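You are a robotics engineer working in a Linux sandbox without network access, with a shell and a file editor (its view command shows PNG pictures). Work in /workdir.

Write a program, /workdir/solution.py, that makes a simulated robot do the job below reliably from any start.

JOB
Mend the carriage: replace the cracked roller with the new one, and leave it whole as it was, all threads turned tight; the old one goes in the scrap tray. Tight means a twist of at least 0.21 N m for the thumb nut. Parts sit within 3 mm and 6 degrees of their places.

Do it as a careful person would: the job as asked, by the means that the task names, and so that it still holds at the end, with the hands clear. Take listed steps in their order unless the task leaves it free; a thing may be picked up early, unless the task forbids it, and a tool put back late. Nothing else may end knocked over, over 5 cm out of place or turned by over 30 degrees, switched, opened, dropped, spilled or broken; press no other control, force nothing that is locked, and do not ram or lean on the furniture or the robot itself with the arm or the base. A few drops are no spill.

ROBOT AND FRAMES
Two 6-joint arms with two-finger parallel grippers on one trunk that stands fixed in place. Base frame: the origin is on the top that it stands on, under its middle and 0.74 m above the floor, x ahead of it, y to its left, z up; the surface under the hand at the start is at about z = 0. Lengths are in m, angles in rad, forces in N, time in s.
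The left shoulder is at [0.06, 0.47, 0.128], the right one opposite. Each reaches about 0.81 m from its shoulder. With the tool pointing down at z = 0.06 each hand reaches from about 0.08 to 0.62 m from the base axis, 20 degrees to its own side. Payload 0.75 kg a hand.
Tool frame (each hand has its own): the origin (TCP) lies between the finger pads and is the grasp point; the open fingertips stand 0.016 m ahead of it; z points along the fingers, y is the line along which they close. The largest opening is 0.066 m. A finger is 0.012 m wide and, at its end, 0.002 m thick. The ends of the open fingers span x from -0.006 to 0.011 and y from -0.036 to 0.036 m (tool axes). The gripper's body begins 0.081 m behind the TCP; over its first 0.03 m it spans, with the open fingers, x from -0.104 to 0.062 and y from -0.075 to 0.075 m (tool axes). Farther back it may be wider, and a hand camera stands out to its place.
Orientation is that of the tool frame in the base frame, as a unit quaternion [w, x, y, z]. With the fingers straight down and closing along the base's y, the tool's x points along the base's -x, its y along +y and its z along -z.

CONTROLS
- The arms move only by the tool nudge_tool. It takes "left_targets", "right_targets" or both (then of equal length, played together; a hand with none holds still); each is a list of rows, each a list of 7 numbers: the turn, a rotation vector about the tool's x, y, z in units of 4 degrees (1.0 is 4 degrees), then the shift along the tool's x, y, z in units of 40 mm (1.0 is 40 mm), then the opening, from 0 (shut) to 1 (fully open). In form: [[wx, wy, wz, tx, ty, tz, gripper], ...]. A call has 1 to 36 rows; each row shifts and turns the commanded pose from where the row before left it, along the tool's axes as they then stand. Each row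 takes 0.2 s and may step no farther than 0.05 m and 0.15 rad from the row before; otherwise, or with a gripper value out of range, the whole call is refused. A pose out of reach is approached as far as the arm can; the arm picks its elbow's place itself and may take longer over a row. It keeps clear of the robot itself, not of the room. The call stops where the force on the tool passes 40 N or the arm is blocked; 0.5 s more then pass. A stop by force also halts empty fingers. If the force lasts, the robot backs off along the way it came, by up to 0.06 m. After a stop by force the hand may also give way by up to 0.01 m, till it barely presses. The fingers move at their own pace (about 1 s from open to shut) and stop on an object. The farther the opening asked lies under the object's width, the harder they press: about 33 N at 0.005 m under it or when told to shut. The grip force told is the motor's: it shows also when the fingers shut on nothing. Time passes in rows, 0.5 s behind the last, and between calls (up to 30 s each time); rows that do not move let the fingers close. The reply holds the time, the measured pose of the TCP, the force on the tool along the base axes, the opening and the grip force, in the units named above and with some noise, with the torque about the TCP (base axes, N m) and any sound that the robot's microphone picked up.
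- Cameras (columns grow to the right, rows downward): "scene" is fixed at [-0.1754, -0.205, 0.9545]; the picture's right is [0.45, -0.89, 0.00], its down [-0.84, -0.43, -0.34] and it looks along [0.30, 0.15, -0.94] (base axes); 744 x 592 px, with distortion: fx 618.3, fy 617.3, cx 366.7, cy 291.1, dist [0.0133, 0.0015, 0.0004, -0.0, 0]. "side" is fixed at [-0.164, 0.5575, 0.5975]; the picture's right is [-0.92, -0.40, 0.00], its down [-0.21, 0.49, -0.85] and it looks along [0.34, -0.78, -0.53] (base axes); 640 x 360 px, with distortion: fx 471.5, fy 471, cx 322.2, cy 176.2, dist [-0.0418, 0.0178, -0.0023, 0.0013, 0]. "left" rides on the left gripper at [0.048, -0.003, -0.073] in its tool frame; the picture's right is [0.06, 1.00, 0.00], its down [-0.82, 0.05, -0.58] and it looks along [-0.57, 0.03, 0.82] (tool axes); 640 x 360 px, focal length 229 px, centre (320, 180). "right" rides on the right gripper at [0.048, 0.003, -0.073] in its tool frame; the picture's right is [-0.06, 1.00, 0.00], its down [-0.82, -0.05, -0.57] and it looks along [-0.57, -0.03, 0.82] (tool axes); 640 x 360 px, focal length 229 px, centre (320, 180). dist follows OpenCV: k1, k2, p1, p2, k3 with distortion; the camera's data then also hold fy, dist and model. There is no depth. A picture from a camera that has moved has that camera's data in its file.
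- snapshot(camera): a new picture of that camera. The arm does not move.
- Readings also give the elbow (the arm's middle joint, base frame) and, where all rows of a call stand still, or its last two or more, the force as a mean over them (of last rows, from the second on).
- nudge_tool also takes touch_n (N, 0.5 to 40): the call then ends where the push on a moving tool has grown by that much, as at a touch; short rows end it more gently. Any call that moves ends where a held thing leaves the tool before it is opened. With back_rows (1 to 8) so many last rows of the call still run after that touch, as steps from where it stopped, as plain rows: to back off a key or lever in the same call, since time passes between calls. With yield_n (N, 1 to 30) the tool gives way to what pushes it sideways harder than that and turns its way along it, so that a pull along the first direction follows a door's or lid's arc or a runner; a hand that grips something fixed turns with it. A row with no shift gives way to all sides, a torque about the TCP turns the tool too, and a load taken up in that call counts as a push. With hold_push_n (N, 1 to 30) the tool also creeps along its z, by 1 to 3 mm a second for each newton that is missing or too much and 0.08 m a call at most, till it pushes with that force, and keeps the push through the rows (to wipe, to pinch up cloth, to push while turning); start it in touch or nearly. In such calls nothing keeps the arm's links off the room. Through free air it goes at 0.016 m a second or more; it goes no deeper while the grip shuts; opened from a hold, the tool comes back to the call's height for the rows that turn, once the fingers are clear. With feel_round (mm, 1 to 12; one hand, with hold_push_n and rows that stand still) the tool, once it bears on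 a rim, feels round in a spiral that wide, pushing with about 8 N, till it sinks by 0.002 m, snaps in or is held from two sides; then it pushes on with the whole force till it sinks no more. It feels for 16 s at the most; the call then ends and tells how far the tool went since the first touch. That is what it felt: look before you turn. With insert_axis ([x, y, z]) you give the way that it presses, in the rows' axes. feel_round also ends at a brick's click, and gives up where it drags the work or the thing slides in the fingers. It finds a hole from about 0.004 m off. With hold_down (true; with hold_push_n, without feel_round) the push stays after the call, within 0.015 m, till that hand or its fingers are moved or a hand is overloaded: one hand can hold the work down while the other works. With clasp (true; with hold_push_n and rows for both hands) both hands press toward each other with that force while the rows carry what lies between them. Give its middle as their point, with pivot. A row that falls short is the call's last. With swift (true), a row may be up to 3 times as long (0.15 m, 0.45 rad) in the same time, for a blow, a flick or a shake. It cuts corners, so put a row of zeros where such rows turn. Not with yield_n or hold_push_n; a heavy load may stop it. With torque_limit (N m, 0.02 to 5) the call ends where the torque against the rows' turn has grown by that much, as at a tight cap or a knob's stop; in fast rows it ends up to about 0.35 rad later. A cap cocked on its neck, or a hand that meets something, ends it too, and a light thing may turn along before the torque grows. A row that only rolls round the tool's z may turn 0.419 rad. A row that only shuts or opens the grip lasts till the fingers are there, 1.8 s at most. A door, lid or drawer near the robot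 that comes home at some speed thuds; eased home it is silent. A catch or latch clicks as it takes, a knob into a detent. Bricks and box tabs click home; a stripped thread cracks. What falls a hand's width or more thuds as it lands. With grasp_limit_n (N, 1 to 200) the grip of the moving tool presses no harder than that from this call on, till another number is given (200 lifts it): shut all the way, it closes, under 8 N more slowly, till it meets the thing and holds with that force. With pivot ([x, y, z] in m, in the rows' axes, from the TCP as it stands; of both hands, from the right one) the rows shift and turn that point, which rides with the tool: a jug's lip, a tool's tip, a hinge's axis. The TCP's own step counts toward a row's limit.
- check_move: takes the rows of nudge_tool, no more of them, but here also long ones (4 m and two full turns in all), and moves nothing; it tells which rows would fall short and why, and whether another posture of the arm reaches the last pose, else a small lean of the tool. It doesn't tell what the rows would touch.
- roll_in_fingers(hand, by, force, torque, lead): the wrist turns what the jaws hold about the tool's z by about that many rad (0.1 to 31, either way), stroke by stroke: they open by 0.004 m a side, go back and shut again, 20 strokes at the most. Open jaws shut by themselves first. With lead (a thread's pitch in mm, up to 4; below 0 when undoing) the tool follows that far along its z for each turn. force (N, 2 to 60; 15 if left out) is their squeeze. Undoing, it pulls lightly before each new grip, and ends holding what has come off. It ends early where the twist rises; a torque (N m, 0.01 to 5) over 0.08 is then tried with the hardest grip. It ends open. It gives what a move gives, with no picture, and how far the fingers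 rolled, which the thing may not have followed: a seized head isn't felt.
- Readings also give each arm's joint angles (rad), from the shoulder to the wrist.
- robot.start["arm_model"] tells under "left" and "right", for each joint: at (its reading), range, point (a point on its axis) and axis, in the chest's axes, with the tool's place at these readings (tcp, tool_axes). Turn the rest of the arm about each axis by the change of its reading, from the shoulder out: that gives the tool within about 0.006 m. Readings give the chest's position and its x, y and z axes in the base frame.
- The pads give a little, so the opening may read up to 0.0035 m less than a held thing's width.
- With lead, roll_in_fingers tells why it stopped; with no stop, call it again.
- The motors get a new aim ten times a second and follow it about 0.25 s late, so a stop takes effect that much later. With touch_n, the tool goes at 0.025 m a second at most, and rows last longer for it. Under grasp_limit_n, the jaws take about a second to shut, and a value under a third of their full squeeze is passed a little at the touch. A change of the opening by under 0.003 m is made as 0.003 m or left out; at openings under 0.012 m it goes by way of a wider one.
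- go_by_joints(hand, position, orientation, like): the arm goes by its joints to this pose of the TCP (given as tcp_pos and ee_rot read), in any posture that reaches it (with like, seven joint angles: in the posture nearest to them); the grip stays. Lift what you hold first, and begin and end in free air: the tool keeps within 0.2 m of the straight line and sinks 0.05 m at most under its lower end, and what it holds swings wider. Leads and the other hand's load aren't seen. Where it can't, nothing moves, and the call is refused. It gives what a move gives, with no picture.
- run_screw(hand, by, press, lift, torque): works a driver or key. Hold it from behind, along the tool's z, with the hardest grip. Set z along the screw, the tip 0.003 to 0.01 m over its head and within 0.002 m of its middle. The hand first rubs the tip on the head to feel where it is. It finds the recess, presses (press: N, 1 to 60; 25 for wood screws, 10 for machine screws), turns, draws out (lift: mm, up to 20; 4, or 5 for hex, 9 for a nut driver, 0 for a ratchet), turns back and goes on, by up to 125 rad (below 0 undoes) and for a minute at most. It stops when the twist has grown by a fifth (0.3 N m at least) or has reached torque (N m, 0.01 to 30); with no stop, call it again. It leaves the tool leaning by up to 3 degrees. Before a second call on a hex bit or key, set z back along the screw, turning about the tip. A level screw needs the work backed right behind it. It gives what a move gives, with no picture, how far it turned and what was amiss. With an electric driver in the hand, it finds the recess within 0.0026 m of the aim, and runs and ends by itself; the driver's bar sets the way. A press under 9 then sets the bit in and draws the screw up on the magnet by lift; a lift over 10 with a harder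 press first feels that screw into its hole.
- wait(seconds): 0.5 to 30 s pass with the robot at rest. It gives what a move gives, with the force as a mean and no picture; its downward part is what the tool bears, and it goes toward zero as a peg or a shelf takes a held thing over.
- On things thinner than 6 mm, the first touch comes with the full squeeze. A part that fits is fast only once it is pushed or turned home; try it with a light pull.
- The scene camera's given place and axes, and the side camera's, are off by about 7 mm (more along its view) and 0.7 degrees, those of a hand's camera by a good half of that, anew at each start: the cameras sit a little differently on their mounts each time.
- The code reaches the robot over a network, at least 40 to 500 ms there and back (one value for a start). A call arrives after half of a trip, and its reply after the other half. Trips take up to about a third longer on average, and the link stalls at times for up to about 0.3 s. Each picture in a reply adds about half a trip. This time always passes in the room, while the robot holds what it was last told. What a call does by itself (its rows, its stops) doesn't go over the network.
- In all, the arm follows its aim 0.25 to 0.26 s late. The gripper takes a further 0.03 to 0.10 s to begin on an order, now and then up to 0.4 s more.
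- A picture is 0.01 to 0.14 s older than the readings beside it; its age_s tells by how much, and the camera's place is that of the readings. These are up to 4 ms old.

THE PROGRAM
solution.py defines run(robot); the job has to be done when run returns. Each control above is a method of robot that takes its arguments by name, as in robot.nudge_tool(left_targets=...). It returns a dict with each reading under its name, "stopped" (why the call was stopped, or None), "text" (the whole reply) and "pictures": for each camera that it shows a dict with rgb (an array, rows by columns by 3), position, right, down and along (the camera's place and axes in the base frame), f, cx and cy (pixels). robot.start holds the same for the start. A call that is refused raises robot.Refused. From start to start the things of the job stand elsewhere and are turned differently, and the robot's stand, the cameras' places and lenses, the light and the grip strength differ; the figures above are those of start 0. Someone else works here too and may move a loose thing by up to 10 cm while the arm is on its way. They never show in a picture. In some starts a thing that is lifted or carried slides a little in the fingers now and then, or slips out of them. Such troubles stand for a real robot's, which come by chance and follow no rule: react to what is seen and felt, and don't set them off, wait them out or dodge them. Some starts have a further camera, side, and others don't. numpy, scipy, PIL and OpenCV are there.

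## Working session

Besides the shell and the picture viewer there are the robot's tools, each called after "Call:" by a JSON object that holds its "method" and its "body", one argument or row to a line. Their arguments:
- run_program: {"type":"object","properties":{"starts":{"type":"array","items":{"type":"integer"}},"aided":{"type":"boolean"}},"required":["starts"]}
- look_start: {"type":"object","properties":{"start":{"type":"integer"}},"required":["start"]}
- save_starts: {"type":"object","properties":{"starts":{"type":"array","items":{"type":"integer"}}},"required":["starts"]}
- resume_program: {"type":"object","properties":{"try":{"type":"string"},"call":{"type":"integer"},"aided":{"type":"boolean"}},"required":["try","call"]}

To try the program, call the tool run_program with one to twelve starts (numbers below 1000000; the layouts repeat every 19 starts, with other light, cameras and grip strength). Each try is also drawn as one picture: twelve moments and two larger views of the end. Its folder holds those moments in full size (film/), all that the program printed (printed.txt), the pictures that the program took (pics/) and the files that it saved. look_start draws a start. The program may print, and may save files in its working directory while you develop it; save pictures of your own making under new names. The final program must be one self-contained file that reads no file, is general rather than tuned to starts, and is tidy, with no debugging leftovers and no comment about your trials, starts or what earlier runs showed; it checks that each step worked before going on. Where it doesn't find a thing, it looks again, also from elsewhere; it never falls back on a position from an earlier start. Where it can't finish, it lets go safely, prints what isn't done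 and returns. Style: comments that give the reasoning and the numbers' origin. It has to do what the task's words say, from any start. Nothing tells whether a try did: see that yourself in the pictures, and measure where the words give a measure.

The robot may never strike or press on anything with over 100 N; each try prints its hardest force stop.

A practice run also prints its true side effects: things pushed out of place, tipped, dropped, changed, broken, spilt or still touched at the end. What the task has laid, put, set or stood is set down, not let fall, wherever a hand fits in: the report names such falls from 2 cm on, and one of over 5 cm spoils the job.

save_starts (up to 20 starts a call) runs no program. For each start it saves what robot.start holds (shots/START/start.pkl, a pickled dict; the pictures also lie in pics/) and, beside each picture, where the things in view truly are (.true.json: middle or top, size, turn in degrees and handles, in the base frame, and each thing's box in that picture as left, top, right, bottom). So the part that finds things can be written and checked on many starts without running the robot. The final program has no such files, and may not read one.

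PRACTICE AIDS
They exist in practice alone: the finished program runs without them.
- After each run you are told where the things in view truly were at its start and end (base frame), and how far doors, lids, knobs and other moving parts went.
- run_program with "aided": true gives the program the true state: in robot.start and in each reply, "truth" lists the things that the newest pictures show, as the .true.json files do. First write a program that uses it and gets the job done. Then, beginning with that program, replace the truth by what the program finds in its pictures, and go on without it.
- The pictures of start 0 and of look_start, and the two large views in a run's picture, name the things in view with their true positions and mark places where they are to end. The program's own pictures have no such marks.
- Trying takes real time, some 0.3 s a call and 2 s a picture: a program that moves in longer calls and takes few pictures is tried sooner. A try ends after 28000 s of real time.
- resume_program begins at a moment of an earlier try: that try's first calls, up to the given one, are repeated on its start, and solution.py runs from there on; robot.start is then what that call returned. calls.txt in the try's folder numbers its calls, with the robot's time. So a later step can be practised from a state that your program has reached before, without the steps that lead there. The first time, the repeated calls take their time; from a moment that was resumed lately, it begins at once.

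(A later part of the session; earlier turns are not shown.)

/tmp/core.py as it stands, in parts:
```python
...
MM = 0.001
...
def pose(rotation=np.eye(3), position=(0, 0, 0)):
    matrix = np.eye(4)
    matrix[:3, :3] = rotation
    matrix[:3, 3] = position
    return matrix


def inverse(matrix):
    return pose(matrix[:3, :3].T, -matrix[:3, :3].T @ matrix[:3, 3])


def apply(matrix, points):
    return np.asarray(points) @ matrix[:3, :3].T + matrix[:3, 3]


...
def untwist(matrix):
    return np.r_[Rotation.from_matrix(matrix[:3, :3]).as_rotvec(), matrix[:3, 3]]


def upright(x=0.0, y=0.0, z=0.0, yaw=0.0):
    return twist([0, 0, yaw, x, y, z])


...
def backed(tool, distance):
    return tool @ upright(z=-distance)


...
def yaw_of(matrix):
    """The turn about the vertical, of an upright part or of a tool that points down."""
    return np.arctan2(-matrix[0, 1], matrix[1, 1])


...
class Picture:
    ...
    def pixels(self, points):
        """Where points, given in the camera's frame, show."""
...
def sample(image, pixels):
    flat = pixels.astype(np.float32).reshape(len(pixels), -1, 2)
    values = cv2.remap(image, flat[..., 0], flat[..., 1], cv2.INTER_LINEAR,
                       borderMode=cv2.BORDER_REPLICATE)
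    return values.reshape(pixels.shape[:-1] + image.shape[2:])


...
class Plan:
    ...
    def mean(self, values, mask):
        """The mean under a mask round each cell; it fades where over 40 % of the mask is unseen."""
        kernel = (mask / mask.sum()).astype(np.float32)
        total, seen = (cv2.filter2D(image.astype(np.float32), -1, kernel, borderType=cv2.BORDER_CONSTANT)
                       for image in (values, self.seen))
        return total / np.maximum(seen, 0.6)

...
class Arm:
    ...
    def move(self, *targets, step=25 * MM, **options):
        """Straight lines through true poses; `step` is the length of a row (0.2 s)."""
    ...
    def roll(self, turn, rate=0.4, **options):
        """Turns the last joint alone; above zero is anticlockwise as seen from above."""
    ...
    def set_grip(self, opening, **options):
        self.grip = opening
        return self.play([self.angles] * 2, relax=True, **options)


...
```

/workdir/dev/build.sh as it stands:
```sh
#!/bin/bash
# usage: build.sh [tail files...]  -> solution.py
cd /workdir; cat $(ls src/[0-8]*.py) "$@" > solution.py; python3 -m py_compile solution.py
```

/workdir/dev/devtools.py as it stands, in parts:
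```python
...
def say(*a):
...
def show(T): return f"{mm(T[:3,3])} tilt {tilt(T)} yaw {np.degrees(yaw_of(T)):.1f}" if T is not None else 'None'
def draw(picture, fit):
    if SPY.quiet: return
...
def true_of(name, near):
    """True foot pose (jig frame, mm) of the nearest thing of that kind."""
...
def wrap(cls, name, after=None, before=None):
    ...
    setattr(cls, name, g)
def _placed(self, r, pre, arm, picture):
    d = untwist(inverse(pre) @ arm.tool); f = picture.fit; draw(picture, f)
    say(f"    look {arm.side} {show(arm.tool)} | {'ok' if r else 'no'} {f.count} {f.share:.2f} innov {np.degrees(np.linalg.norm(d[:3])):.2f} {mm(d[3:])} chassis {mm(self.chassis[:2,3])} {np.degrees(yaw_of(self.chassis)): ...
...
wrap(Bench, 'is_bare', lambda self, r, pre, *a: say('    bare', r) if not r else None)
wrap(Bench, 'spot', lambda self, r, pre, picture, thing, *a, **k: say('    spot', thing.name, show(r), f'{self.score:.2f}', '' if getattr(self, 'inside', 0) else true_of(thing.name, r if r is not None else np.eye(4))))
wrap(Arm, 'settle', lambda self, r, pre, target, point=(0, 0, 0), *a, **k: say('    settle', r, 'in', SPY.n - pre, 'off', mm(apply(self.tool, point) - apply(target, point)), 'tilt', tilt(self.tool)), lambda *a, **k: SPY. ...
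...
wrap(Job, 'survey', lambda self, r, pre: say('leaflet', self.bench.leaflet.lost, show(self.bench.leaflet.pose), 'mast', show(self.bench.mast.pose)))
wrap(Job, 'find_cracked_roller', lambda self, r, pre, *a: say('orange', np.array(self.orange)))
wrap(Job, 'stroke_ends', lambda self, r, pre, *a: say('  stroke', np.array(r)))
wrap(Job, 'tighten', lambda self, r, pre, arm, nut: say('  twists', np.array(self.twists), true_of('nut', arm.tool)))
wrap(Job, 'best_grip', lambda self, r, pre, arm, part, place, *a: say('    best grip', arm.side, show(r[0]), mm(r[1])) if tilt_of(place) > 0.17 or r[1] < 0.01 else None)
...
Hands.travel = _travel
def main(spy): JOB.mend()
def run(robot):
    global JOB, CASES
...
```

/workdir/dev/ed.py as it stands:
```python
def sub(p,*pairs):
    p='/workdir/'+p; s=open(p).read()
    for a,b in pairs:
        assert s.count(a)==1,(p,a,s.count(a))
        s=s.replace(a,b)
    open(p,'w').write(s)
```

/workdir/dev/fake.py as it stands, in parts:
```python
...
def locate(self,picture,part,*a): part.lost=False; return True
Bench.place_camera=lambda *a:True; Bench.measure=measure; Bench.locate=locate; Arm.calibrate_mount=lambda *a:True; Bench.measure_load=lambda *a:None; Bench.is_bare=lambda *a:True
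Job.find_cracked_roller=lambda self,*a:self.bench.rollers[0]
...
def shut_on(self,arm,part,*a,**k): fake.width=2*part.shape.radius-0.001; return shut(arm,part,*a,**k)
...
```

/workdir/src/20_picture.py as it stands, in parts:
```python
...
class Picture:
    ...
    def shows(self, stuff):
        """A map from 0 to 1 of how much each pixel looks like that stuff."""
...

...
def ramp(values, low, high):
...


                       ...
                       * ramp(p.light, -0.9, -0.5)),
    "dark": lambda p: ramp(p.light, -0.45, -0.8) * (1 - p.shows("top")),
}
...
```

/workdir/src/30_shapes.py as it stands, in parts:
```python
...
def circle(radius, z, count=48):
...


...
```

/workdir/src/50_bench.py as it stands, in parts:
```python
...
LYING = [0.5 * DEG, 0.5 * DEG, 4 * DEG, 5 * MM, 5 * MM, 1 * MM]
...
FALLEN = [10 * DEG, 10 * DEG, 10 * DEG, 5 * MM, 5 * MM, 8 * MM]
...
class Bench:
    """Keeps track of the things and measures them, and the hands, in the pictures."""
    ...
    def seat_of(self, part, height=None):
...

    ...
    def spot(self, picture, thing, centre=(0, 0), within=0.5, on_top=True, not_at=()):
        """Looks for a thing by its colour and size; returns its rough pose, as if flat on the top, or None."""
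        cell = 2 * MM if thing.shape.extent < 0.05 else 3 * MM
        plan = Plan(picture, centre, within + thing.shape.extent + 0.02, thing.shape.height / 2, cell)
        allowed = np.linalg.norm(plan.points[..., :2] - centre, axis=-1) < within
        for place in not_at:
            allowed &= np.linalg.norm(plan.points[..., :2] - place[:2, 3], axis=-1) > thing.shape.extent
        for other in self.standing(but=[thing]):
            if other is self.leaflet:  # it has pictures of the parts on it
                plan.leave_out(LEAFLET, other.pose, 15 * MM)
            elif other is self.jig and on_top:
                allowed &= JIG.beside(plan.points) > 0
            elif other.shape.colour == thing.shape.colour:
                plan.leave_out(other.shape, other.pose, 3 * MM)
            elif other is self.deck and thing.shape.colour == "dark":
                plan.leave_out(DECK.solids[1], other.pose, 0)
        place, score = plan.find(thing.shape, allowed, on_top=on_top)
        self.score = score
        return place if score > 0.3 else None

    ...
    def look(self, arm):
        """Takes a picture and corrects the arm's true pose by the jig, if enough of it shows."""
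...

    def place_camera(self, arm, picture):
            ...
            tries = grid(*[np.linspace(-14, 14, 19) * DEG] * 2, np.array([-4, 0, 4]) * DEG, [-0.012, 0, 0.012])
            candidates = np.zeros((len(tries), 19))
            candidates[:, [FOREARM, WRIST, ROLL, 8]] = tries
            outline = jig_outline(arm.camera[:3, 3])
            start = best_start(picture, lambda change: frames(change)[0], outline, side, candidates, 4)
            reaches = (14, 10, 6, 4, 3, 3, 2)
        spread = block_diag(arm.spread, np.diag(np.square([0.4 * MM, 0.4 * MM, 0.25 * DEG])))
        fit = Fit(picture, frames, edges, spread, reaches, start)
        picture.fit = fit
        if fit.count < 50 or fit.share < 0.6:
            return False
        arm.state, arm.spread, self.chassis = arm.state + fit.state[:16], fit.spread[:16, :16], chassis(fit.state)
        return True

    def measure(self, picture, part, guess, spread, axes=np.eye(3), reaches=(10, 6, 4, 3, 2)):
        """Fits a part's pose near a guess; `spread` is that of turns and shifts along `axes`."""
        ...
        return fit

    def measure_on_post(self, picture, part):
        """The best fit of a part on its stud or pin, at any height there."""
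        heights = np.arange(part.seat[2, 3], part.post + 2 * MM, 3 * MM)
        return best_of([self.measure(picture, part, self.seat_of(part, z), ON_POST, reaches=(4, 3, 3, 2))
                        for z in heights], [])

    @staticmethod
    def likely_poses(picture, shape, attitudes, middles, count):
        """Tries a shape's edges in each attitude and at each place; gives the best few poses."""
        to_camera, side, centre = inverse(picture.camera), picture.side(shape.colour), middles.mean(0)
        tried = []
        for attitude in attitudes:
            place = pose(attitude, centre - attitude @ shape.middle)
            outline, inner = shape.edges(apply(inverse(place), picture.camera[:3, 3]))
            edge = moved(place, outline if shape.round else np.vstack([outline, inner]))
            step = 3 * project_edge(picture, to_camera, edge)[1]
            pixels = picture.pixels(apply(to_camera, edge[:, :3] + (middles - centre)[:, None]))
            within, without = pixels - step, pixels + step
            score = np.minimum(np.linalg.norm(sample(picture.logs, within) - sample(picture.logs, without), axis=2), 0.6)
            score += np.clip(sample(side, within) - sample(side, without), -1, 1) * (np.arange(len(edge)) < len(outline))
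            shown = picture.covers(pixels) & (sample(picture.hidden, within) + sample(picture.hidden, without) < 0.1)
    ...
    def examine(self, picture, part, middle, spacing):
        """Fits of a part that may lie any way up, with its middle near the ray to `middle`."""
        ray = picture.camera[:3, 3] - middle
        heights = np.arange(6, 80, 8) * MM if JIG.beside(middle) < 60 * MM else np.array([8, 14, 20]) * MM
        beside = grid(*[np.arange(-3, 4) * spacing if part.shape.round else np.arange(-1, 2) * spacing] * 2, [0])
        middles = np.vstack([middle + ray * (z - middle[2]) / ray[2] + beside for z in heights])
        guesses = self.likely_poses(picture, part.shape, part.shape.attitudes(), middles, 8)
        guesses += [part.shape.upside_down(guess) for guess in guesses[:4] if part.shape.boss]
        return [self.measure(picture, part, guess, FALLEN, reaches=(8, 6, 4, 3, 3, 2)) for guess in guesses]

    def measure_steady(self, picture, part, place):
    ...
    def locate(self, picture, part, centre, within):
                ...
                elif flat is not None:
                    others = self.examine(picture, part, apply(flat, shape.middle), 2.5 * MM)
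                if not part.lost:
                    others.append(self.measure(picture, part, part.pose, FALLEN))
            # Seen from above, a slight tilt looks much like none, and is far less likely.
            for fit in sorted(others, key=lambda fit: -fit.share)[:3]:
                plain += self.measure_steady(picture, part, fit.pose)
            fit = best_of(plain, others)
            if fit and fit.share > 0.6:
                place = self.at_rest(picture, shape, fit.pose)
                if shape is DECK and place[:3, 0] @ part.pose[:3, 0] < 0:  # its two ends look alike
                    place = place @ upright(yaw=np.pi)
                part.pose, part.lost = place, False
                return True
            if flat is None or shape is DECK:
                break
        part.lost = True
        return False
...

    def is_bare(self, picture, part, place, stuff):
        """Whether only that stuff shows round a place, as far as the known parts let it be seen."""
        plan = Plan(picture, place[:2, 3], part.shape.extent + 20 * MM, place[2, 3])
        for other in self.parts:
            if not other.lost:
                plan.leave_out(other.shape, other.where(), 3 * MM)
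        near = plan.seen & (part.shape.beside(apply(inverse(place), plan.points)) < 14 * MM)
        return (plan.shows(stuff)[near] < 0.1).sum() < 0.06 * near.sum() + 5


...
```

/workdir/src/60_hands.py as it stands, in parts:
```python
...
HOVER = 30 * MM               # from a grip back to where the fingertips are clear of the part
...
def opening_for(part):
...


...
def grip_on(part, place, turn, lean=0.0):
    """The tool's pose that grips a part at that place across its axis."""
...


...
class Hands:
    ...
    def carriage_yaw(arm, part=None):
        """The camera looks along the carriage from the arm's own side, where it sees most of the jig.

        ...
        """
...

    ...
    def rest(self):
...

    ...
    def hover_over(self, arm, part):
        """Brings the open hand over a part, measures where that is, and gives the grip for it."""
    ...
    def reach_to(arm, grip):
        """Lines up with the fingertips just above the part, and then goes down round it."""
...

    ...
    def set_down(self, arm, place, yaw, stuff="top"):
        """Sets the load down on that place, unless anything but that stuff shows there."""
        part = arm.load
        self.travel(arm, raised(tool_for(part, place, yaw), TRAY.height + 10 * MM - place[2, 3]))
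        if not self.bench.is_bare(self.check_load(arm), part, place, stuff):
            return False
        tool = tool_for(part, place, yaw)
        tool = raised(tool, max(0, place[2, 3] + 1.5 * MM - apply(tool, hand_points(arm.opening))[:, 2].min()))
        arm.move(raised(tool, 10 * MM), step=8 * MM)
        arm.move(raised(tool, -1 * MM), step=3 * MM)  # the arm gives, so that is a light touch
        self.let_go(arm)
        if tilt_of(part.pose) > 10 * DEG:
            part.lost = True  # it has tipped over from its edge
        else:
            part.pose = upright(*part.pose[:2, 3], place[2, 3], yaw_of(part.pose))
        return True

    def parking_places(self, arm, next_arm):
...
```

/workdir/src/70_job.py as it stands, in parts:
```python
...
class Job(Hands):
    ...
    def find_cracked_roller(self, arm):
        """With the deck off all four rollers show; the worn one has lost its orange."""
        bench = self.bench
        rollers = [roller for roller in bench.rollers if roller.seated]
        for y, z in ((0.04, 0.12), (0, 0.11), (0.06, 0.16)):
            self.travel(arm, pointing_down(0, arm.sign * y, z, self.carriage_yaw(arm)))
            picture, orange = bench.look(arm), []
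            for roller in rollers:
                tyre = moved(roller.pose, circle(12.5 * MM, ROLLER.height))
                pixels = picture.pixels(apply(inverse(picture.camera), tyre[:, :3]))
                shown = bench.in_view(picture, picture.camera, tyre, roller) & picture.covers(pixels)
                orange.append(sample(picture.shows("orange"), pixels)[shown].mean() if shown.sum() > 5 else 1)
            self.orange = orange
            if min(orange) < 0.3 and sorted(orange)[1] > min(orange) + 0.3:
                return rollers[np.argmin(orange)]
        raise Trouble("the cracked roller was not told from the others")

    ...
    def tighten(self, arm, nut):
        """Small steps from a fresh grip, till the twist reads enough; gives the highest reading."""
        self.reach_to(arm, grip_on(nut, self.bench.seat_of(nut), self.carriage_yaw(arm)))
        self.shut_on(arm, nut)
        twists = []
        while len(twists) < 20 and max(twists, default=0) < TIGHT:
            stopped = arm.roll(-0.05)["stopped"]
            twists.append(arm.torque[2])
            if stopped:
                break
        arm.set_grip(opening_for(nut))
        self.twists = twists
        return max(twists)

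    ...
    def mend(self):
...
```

View /workdir/view/a.png

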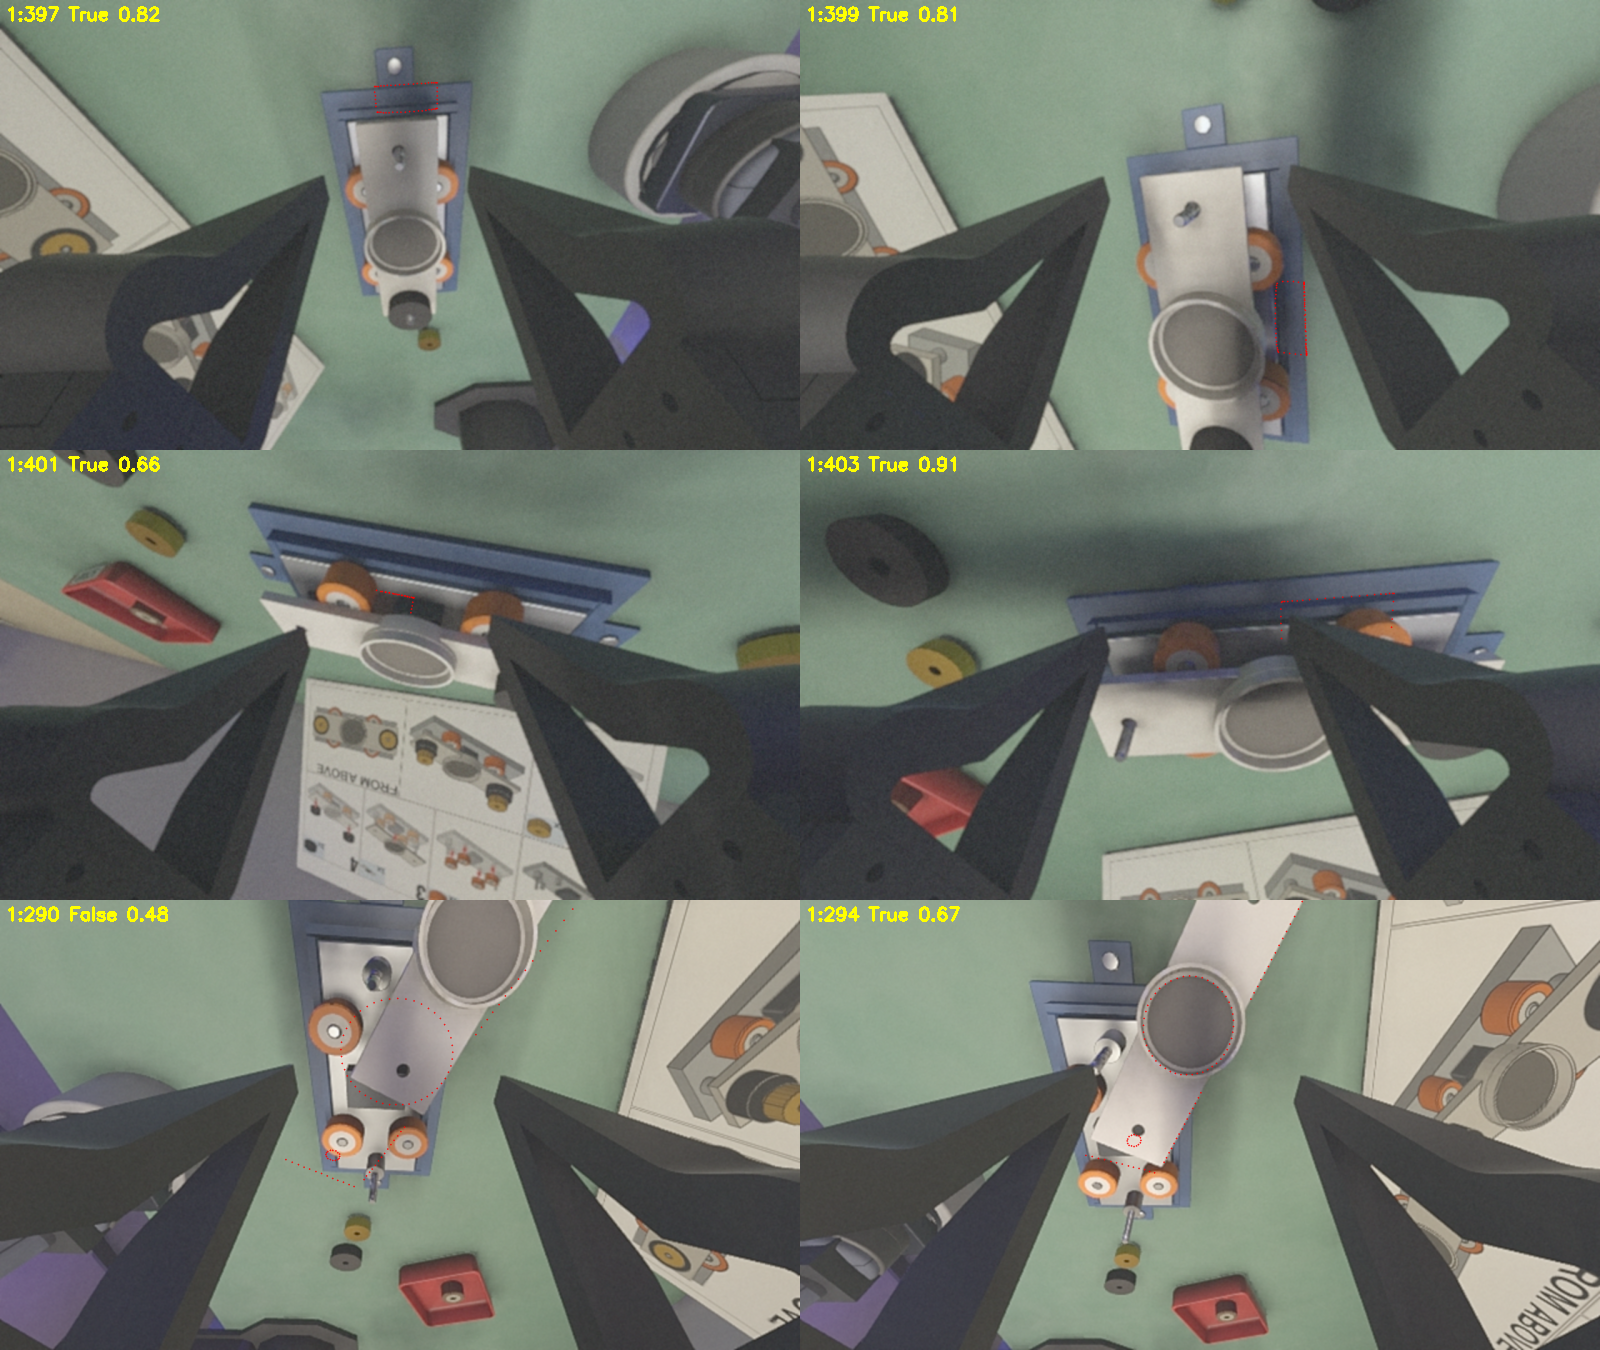

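```bash
cd /workdir; python3 - <<'E'
import sys; sys.path.insert(0,'dev')
from ed import sub
sub('src/20_picture.py',
('''ramp(p.light, -0.45, -0.8) * (1 - p.shows("top")),''','''ramp(p.light, -0.45, -0.8) * (1 - p.shows("top")) * (1 - p.shows("jig")),'''))
sub('src/50_bench.py',
('''        return [self.measure(picture, part, guess, FALLEN, reaches=(8, 6, 4, 3, 3, 2)) for guess in guesses]
''','''        return [self.measure(picture, part, guess, FALLEN, reaches=reaches)
                for guess in guesses for reaches in ((8, 6, 4, 3, 3, 2), (3, 3, 3, 2))]
'''),
('''            if fit and fit.share > 0.6:
                place = self.at_rest''','''            if fit and fit.share > 0.6 and fit.count >= 35:
                place = self.at_rest'''))
E
python3 dev/evalc.py nut buffer > /tmp/e1.txt & python3 dev/evalc.py deck roller > /tmp/e2.txt; wait; cat /tmp/e1.txt /tmp/e2.txt
```

```text
nut 14 84 loose tilt 90/90 [-4.8  3.7 -4.2] d 219 [ -67. -153.   18.] 
nut 14 143 loose tilt 90/90 [ 2.9 -3.4 -4.2] d 138 [ -54. -159.   18.] 
nut 3 162 loose tilt 180/180 [-6.8  0.3  0.1] d 136 [-115.  150.    8.] 
nut 3 477 held tilt 11/156 [-2.1 -0.4 -6.1] d 96 [ 7. 72. 84.] 
nut 3 479 held tilt 1/160 [ 0.7 -1.4 -5.5] d 96 [ 1. 72. 89.] 
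nut 3 485 held tilt 0/159 [-0.3 -2.5 -5.1] d 96 [ 1. 74. 82.] 
nut 3 497 held tilt 3/161 [-0.1 -1.4 -6.1] d 96 [ 0. 73. 82.] 
nut 3 501 held tilt 4/161 [ 0.4 -2.1 -5.6] d 96 [ 1. 72. 81.] 
nut 3 506 held tilt 0/158 [ 0.4 -1.9 -5.4] d 96 [ 0. 71. 75.] 
nut 9 170 loose tilt 173/180 [-0.8  0.3  1.6] d 200 [-135.  109.    8.] 
nut 9 472 loose tilt 0/180 [0.8 0.1 0. ] d 192 [138. -52.   8.] 
nut 9 503 held tilt 1/179 [-0.4 -0.4 -5. ] d 92 [  4. -69.  91.] 
nut 9 757 loose tilt 129/90 [  4.8 -10.4   1.7] d 256 [-151.  -30.   14.] 
nut bad 13 of 162 held err med [-0.3 -0.1 -0.   0.4] p90 [0.9 1.1 1.6 3.6] 70s
buffer 1 405 NOT FOUND 1 [ 0. 70. 50.]
buffer 1 410 loose tilt 0/0 [ -74.  -243.9  -43. ] d 155 [ 0. 71. 50.] 
buffer 11 94 loose tilt 0/9 [ 0.7  0.1 -3. ] d 196 [  17. -129.   10.] 
buffer 11 96 loose tilt 25/9 [-0.2 -1.9  4.3] d 128 [  17. -129.   10.] 
buffer 11 103 held tilt 2/9 [-0.4 -1.6  0.4] d 94 [  21. -225.   42.] 
buffer 2 96 held tilt 1/11 [-0.6 -1.6  0.4] d 103 [  10. -245.   45.] 
buffer 2 300 held tilt 1/7 [-0.4  0.2 -0.5] d 95 [ 1. 71. 76.] 
buffer 2 303 held tilt 2/8 [0.5 0.1 0.1] d 96 [ 0. 69. 67.] 
buffer 3 307 held tilt 2/12 [-0.1  0.5 -0.6] d 100 [-17. 179.  42.] 
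buffer 3 320 held tilt 1/7 [-0.5  0.7 -0.5] d 100 [ 2. 72. 80.] 
buffer 3 349 held tilt 9/2 [-0.9 -0.4 -0.9] d 98 [  0. -71.  76.] 
buffer 3 353 held tilt 2/12 [-0.4  0.4 -0.5] d 98 [ -1. -69.  68.] 
buffer 6 198 held tilt 10/0 [-0.1  0.5 -0. ] d 100 [ 0. 71. 77.] 
buffer 9 414 held tilt 2/8 [ 0.1 -0.7  0.3] d 93 [  0. -68.  75.] 
buffer 9 417 held tilt 2/10 [-0.6 -0.5 -0.2] d 92 [  1. -68.  69.] 
buffer bad 15 of 192 held err med [-0.3  0.1 -0.1  0.6] p90 [0.6 1.1 0.8 5.4] 19s
deck 1 290 NOT FOUND 16 [47. 85. 32.]
deck 9 241 loose tilt 1/7 [ 0.1  0.1 -2.1] d 209 [-72.  95.  11.] 
deck bad 2 of 147 held err med [-0.2  0.1 -0.6  0.3] p90 [0.7 0.8 1.3 0.5] 98s
roller 17 255 held tilt 86/90 [-0.5 -0.   3.6] d 102 [ -50. -196.   31.] 
roller 6 251 loose tilt 65/46 [-4.  -1.6  0.7] d 130 [-98. -61.  16.] 
roller 6 260 held tilt 66/43 [-3.4 -1.9 -0.3] d 91 [-99. -59.  32.] 
roller bad 3 of 128 held err med [-0.5  0.  -0.4  0.8] p90 [0.9 1.  1.  1.6] 16s
```

```bash
cd /workdir; python3 - <<'E'
import sys; sys.path.insert(0,'dev')
from ed import sub
sub('src/50_bench.py',
('''        self.score = score
''',''),
('''        picture.fit = fit
''',''),
('''    def is_bare(self''','''    @staticmethod
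    def lies_on(picture, part, stuff):
        """Whether a part that was set down hides that stuff where it should."""
        face = apply(part.pose, circle(0.7 * part.shape.radius, part.shape.height)[:, :3])
        return sample(picture.shows(stuff), picture.pixels(apply(inverse(picture.camera), face))).mean() < 0.5

    def is_bare(self'''))
sub('src/60_hands.py',
('''            part.pose = upright(*part.pose[:2, 3], place[2, 3], yaw_of(part.pose))
''','''            part.pose = upright(*part.pose[:2, 3], place[2, 3], yaw_of(part.pose))
            part.lost = not self.bench.lies_on(self.bench.look(arm), part, stuff)
'''))
sub('src/70_job.py',
('''            self.orange = orange
''',''),
('''        self.twists = twists
''',''))
sub('dev/devtools.py',
('''def _placed(self, r, pre, arm, picture):
    d = untwist(inverse(pre) @ arm.tool); f = picture.fit; draw(picture, f)''','''LAST = {}
wrap(Fit, '__init__', lambda self, *a, **k: LAST.update(fit=self))
wrap(Plan, 'find', lambda self, r, *a, **k: LAST.update(score=r[1]))
wrap(Arm, 'roll', lambda self, r, pre, *a, **k: LAST.setdefault('twists', []).append(self.torque[2]))
def _placed(self, r, pre, arm, picture):
    d = untwist(inverse(pre) @ arm.tool); f = LAST['fit']; draw(picture, f)'''),
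("f'{self.score:.2f}'","f\"{LAST['score']:.2f}\""),
("say('orange', np.array(self.orange)))","say('cracked', show(r.pose)))"),
("say('  twists', np.array(self.twists), true_of('nut', arm.tool)))","say('  twists', np.array(LAST['twists']), true_of('nut', arm.tool)), lambda *a: LAST.update(twists=[]))"),
("wrap(Bench, 'spot',","Bench.lies_on = staticmethod(lambda *a, f=Bench.lies_on: f(*a) or say('    NOT LYING THERE'))\nwrap(Bench, 'spot',"),
('''def main(spy): JOB.mend()
''','''def undo_test(label):
    arm, nut = JOB.arms[-1], JOB.bench.nuts[-1]
    JOB.hover_over(arm, nut); JOB.reach_to(arm, grip_on(nut, JOB.bench.seat_of(nut), JOB.carriage_yaw(arm))); JOB.shut_on(arm, nut)
    LAST['twists'] = [arm.torque[2]]
    for _ in range(30): arm.roll(0.025)
    say('UNDO', label, np.array(LAST['twists'])); arm.set_grip(opening_for(nut)); arm.move(backed(arm.tool, HOVER), step=8 * MM)
UNDO = ()
def main(spy):
    undo = int((re.findall(r'\\d+', os.getcwd()) or [-1])[-1]) in UNDO
    if undo:
        f = JOB.unscrew; JOB.unscrew = lambda arm, nut: (arm.sign < 0 and undo_test('before'), f(arm, nut))
    JOB.mend()
    if undo: undo_test('after'); JOB.rest()
'''))
sub('dev/fake.py',('Bench.is_bare=lambda *a:True','Bench.is_bare=lambda *a:True; Bench.lies_on=lambda *a:True; Bench.measure_on_post=lambda self,p,part: measure(self,p,part,part.pose)'))
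E
printf 'DROP_CHANCE = 0.3\nUNDO = (20, 21)\n' > /tmp/drop.py; dev/build.sh dev/devtools.py; (python3 dev/fake.py 0 1 2 3 4 5 6 7 8 > /tmp/f1.txt & python3 dev/fake.py 9 10 11 13 14 15 16 17 18 > /tmp/f2.txt; wait); cat /tmp/f1.txt /tmp/f2.txt | cut -c1-200
```

```text
0 DONE call 412 sim 742.3000000000238 real 12 cpu 12 right [ -18.6 -180.3 ]1.57 right [ -64. -225.    0.]1.57 left [-15.4 179.6]-1.5 left [-60. 225.   0.]-1.5 left [ 60.2 254. ]-3.1 right [ -86. -371.
1 DONE call 407 sim 719.00000000002 real 12 cpu 24 right [ -26.6 -178.8 ]1.57 right [ -72.  -223.4 ]1.57 left [-23.4 181.2]-1.5 left [ 22.  225.8]-1.5 left [-113.4  182.  ]0.00 right [ 103. -305.    4
2 DONE call 415 sim 733.4000000000225 real 13 cpu 36 right [  -4.5 -176.5 ]1.57 right [ -35.1 -236.2 ]1.04 left [-16.4 183.7]-1.5 left [-76.7 154.2]-1.8 left [ 59.1 243. ]-0.0 right [-125. -287.    4.
3 DONE call 411 sim 727.6000000000214 real 12 cpu 49 right [ -12.  -166.9 ]1.04 right [  47.8 -197.4 ]1.30 left [-23.9 178.2]-1.5 left [ 21.4 222.8]-1.5 left [-113.9  179.  ]0.00 right [ -71. -245.   
4 DONE call 411 sim 727.2000000000214 real 12 cpu 60 right [ -16. -171.    0.]1.83 right [ -61. -216.    0.]1.57 left [-16. 174.   0.]-1.5 left [-61. 219.   0.]-1.5 left [ 59. 234.   0.]0.00 right [  
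5 DONE call 431 sim 749.400000000025 real 13 cpu 73 right [ -21.7 -183.1 ]1.57 right [  37.8 -214.2 ]1.57 left [-15.4 176.8]-1.5 left [-59.6 222.6]-1.5 left [-135.1  193.9 ]-0.0 right [  70. -386.    
6 DONE call 407 sim 717.4000000000198 real 12 cpu 85 right [ -37.5 -188.5 ]1.57 right [  -7.5 -248.5 ]1.57 left [-22.5 186.5]-1.5 left [ 22.5 231.5]-1.5 left [-97.5 216.5]0.00 right [-146. -113.    4.
7 DONE call 440 sim 756.9000000000259 real 13 cpu 98 right [ -14.5 -178.  ]1.57 right [ -59.5 -223.  ]1.57 left [-14.5 182. ]-1.5 left [-74.5 152. ]-1.8 left [-149.5  182.  ]-0.0 right [ 133. -290.   
8 DONE call 407 sim 720.2000000000202 real 12 cpu 110 right [ -26.1 -180.3 ]1.57 right [  33.7 -210.8 ]1.57 left [-22.9 179.7]-1.5 left [ 22.5 224.3]-1.5 left [-112.9  180.5 ]0.00 right [  13. -329.  
9 DONE call 407 sim 719.40000000002 real 11 cpu 12 right [  17.4 -185.7 ]2.09 right [ -87.2 -139.7 ]0.78 left [-24.5 174.7]-1.5 left [ 20.9 219.3]-1.5 left [-99.2 205.4]-0.0 right [ 109. -371.    4.]0
10 DONE call 411 sim 727.8000000000214 real 12 cpu 24 right [ -26.5 -174.8 ]1.57 right [  18.1 -220.2 ]1.57 left [-23.4 185.2]-1.5 left [ 22.  229.8]-1.5 left [-113.4  186.  ]0.00 right [ 106. -374.  
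11 DONE call 415 sim 735.600000000023 real 13 cpu 37 right [ -26.  -175.8 ]1.57 right [  18.6 -221.2 ]1.57 left [-22.9 184.2]-1.5 left [ 22.5 228.8]-1.5 left [-97.6 214.9]0.00 right [ -92. -305.    4.
13 DONE call 411 sim 725.8000000000212 real 13 cpu 49 right [ -51. -148.    0.]1.57 right [ -81. -208.    0.]1.04 left [-21. 182.   0.]-1.5 left [ 24. 227.   0.]-1.5 left [-111.  182.    0.]0.00 right
14 DONE call 411 sim 730.800000000022 real 12 cpu 61 right [  49.5 -173.  ]2.09 right [  34.5 -248.  ]2.09 left [-25.5 187. ]-1.5 left [ 19.5 232. ]-1.5 left [-100.5  202.  ]0.00 right [ -59. -206.   
15 DONE call 412 sim 735.5000000000229 real 12 cpu 73 right [ -17.5 -174.4 ]1.83 right [  27.1 -219.7 ]1.57 left [-14.4 185.6]-1.5 left [-74.6 156.2]-1.0 left [-13.7 260.6]1.57 right [-128. -227.    4
16 DONE call 411 sim 733.4000000000225 real 12 cpu 85 right [ -55.9 -239.5 ]1.57 right [ -25.4 -299.2 ]1.57 left [-14.6 180.9]-1.5 left [-60.  225.5]-1.5 left [ 59.9 241.5]0.00 right [  61. -233.    4
17 DONE call 447 sim 758.8000000000263 real 13 cpu 97 right [ -47.2 -148.9 ]1.57 right [ -91.8 -194.3 ]2.09 left [-20.1 181.3]-1.5 left [ 24.5 226.7]-1.5 left [-95.3 210.7]0.00 right [ 103. -251.    4
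18 DONE call 411 sim 741.4000000000241 real 13 cpu 110 right [ -19.1 -184.3 ]1.57 right [ -78.8 -153.8 ]-0.7 left [-16.  175.6]-1.5 left [-60.6 221. ]-1.5 left [-136.   176.7 ]0.00 right [  25. -317. 
```

```bash
cd /workdir; dev/build.sh dev/devtools.py /tmp/drop.py; df -h /workdir | tail -1; du -sh runs
```

```text
/dev/vda        252G  5.2G   76G   7% /
3.1G	runs
```

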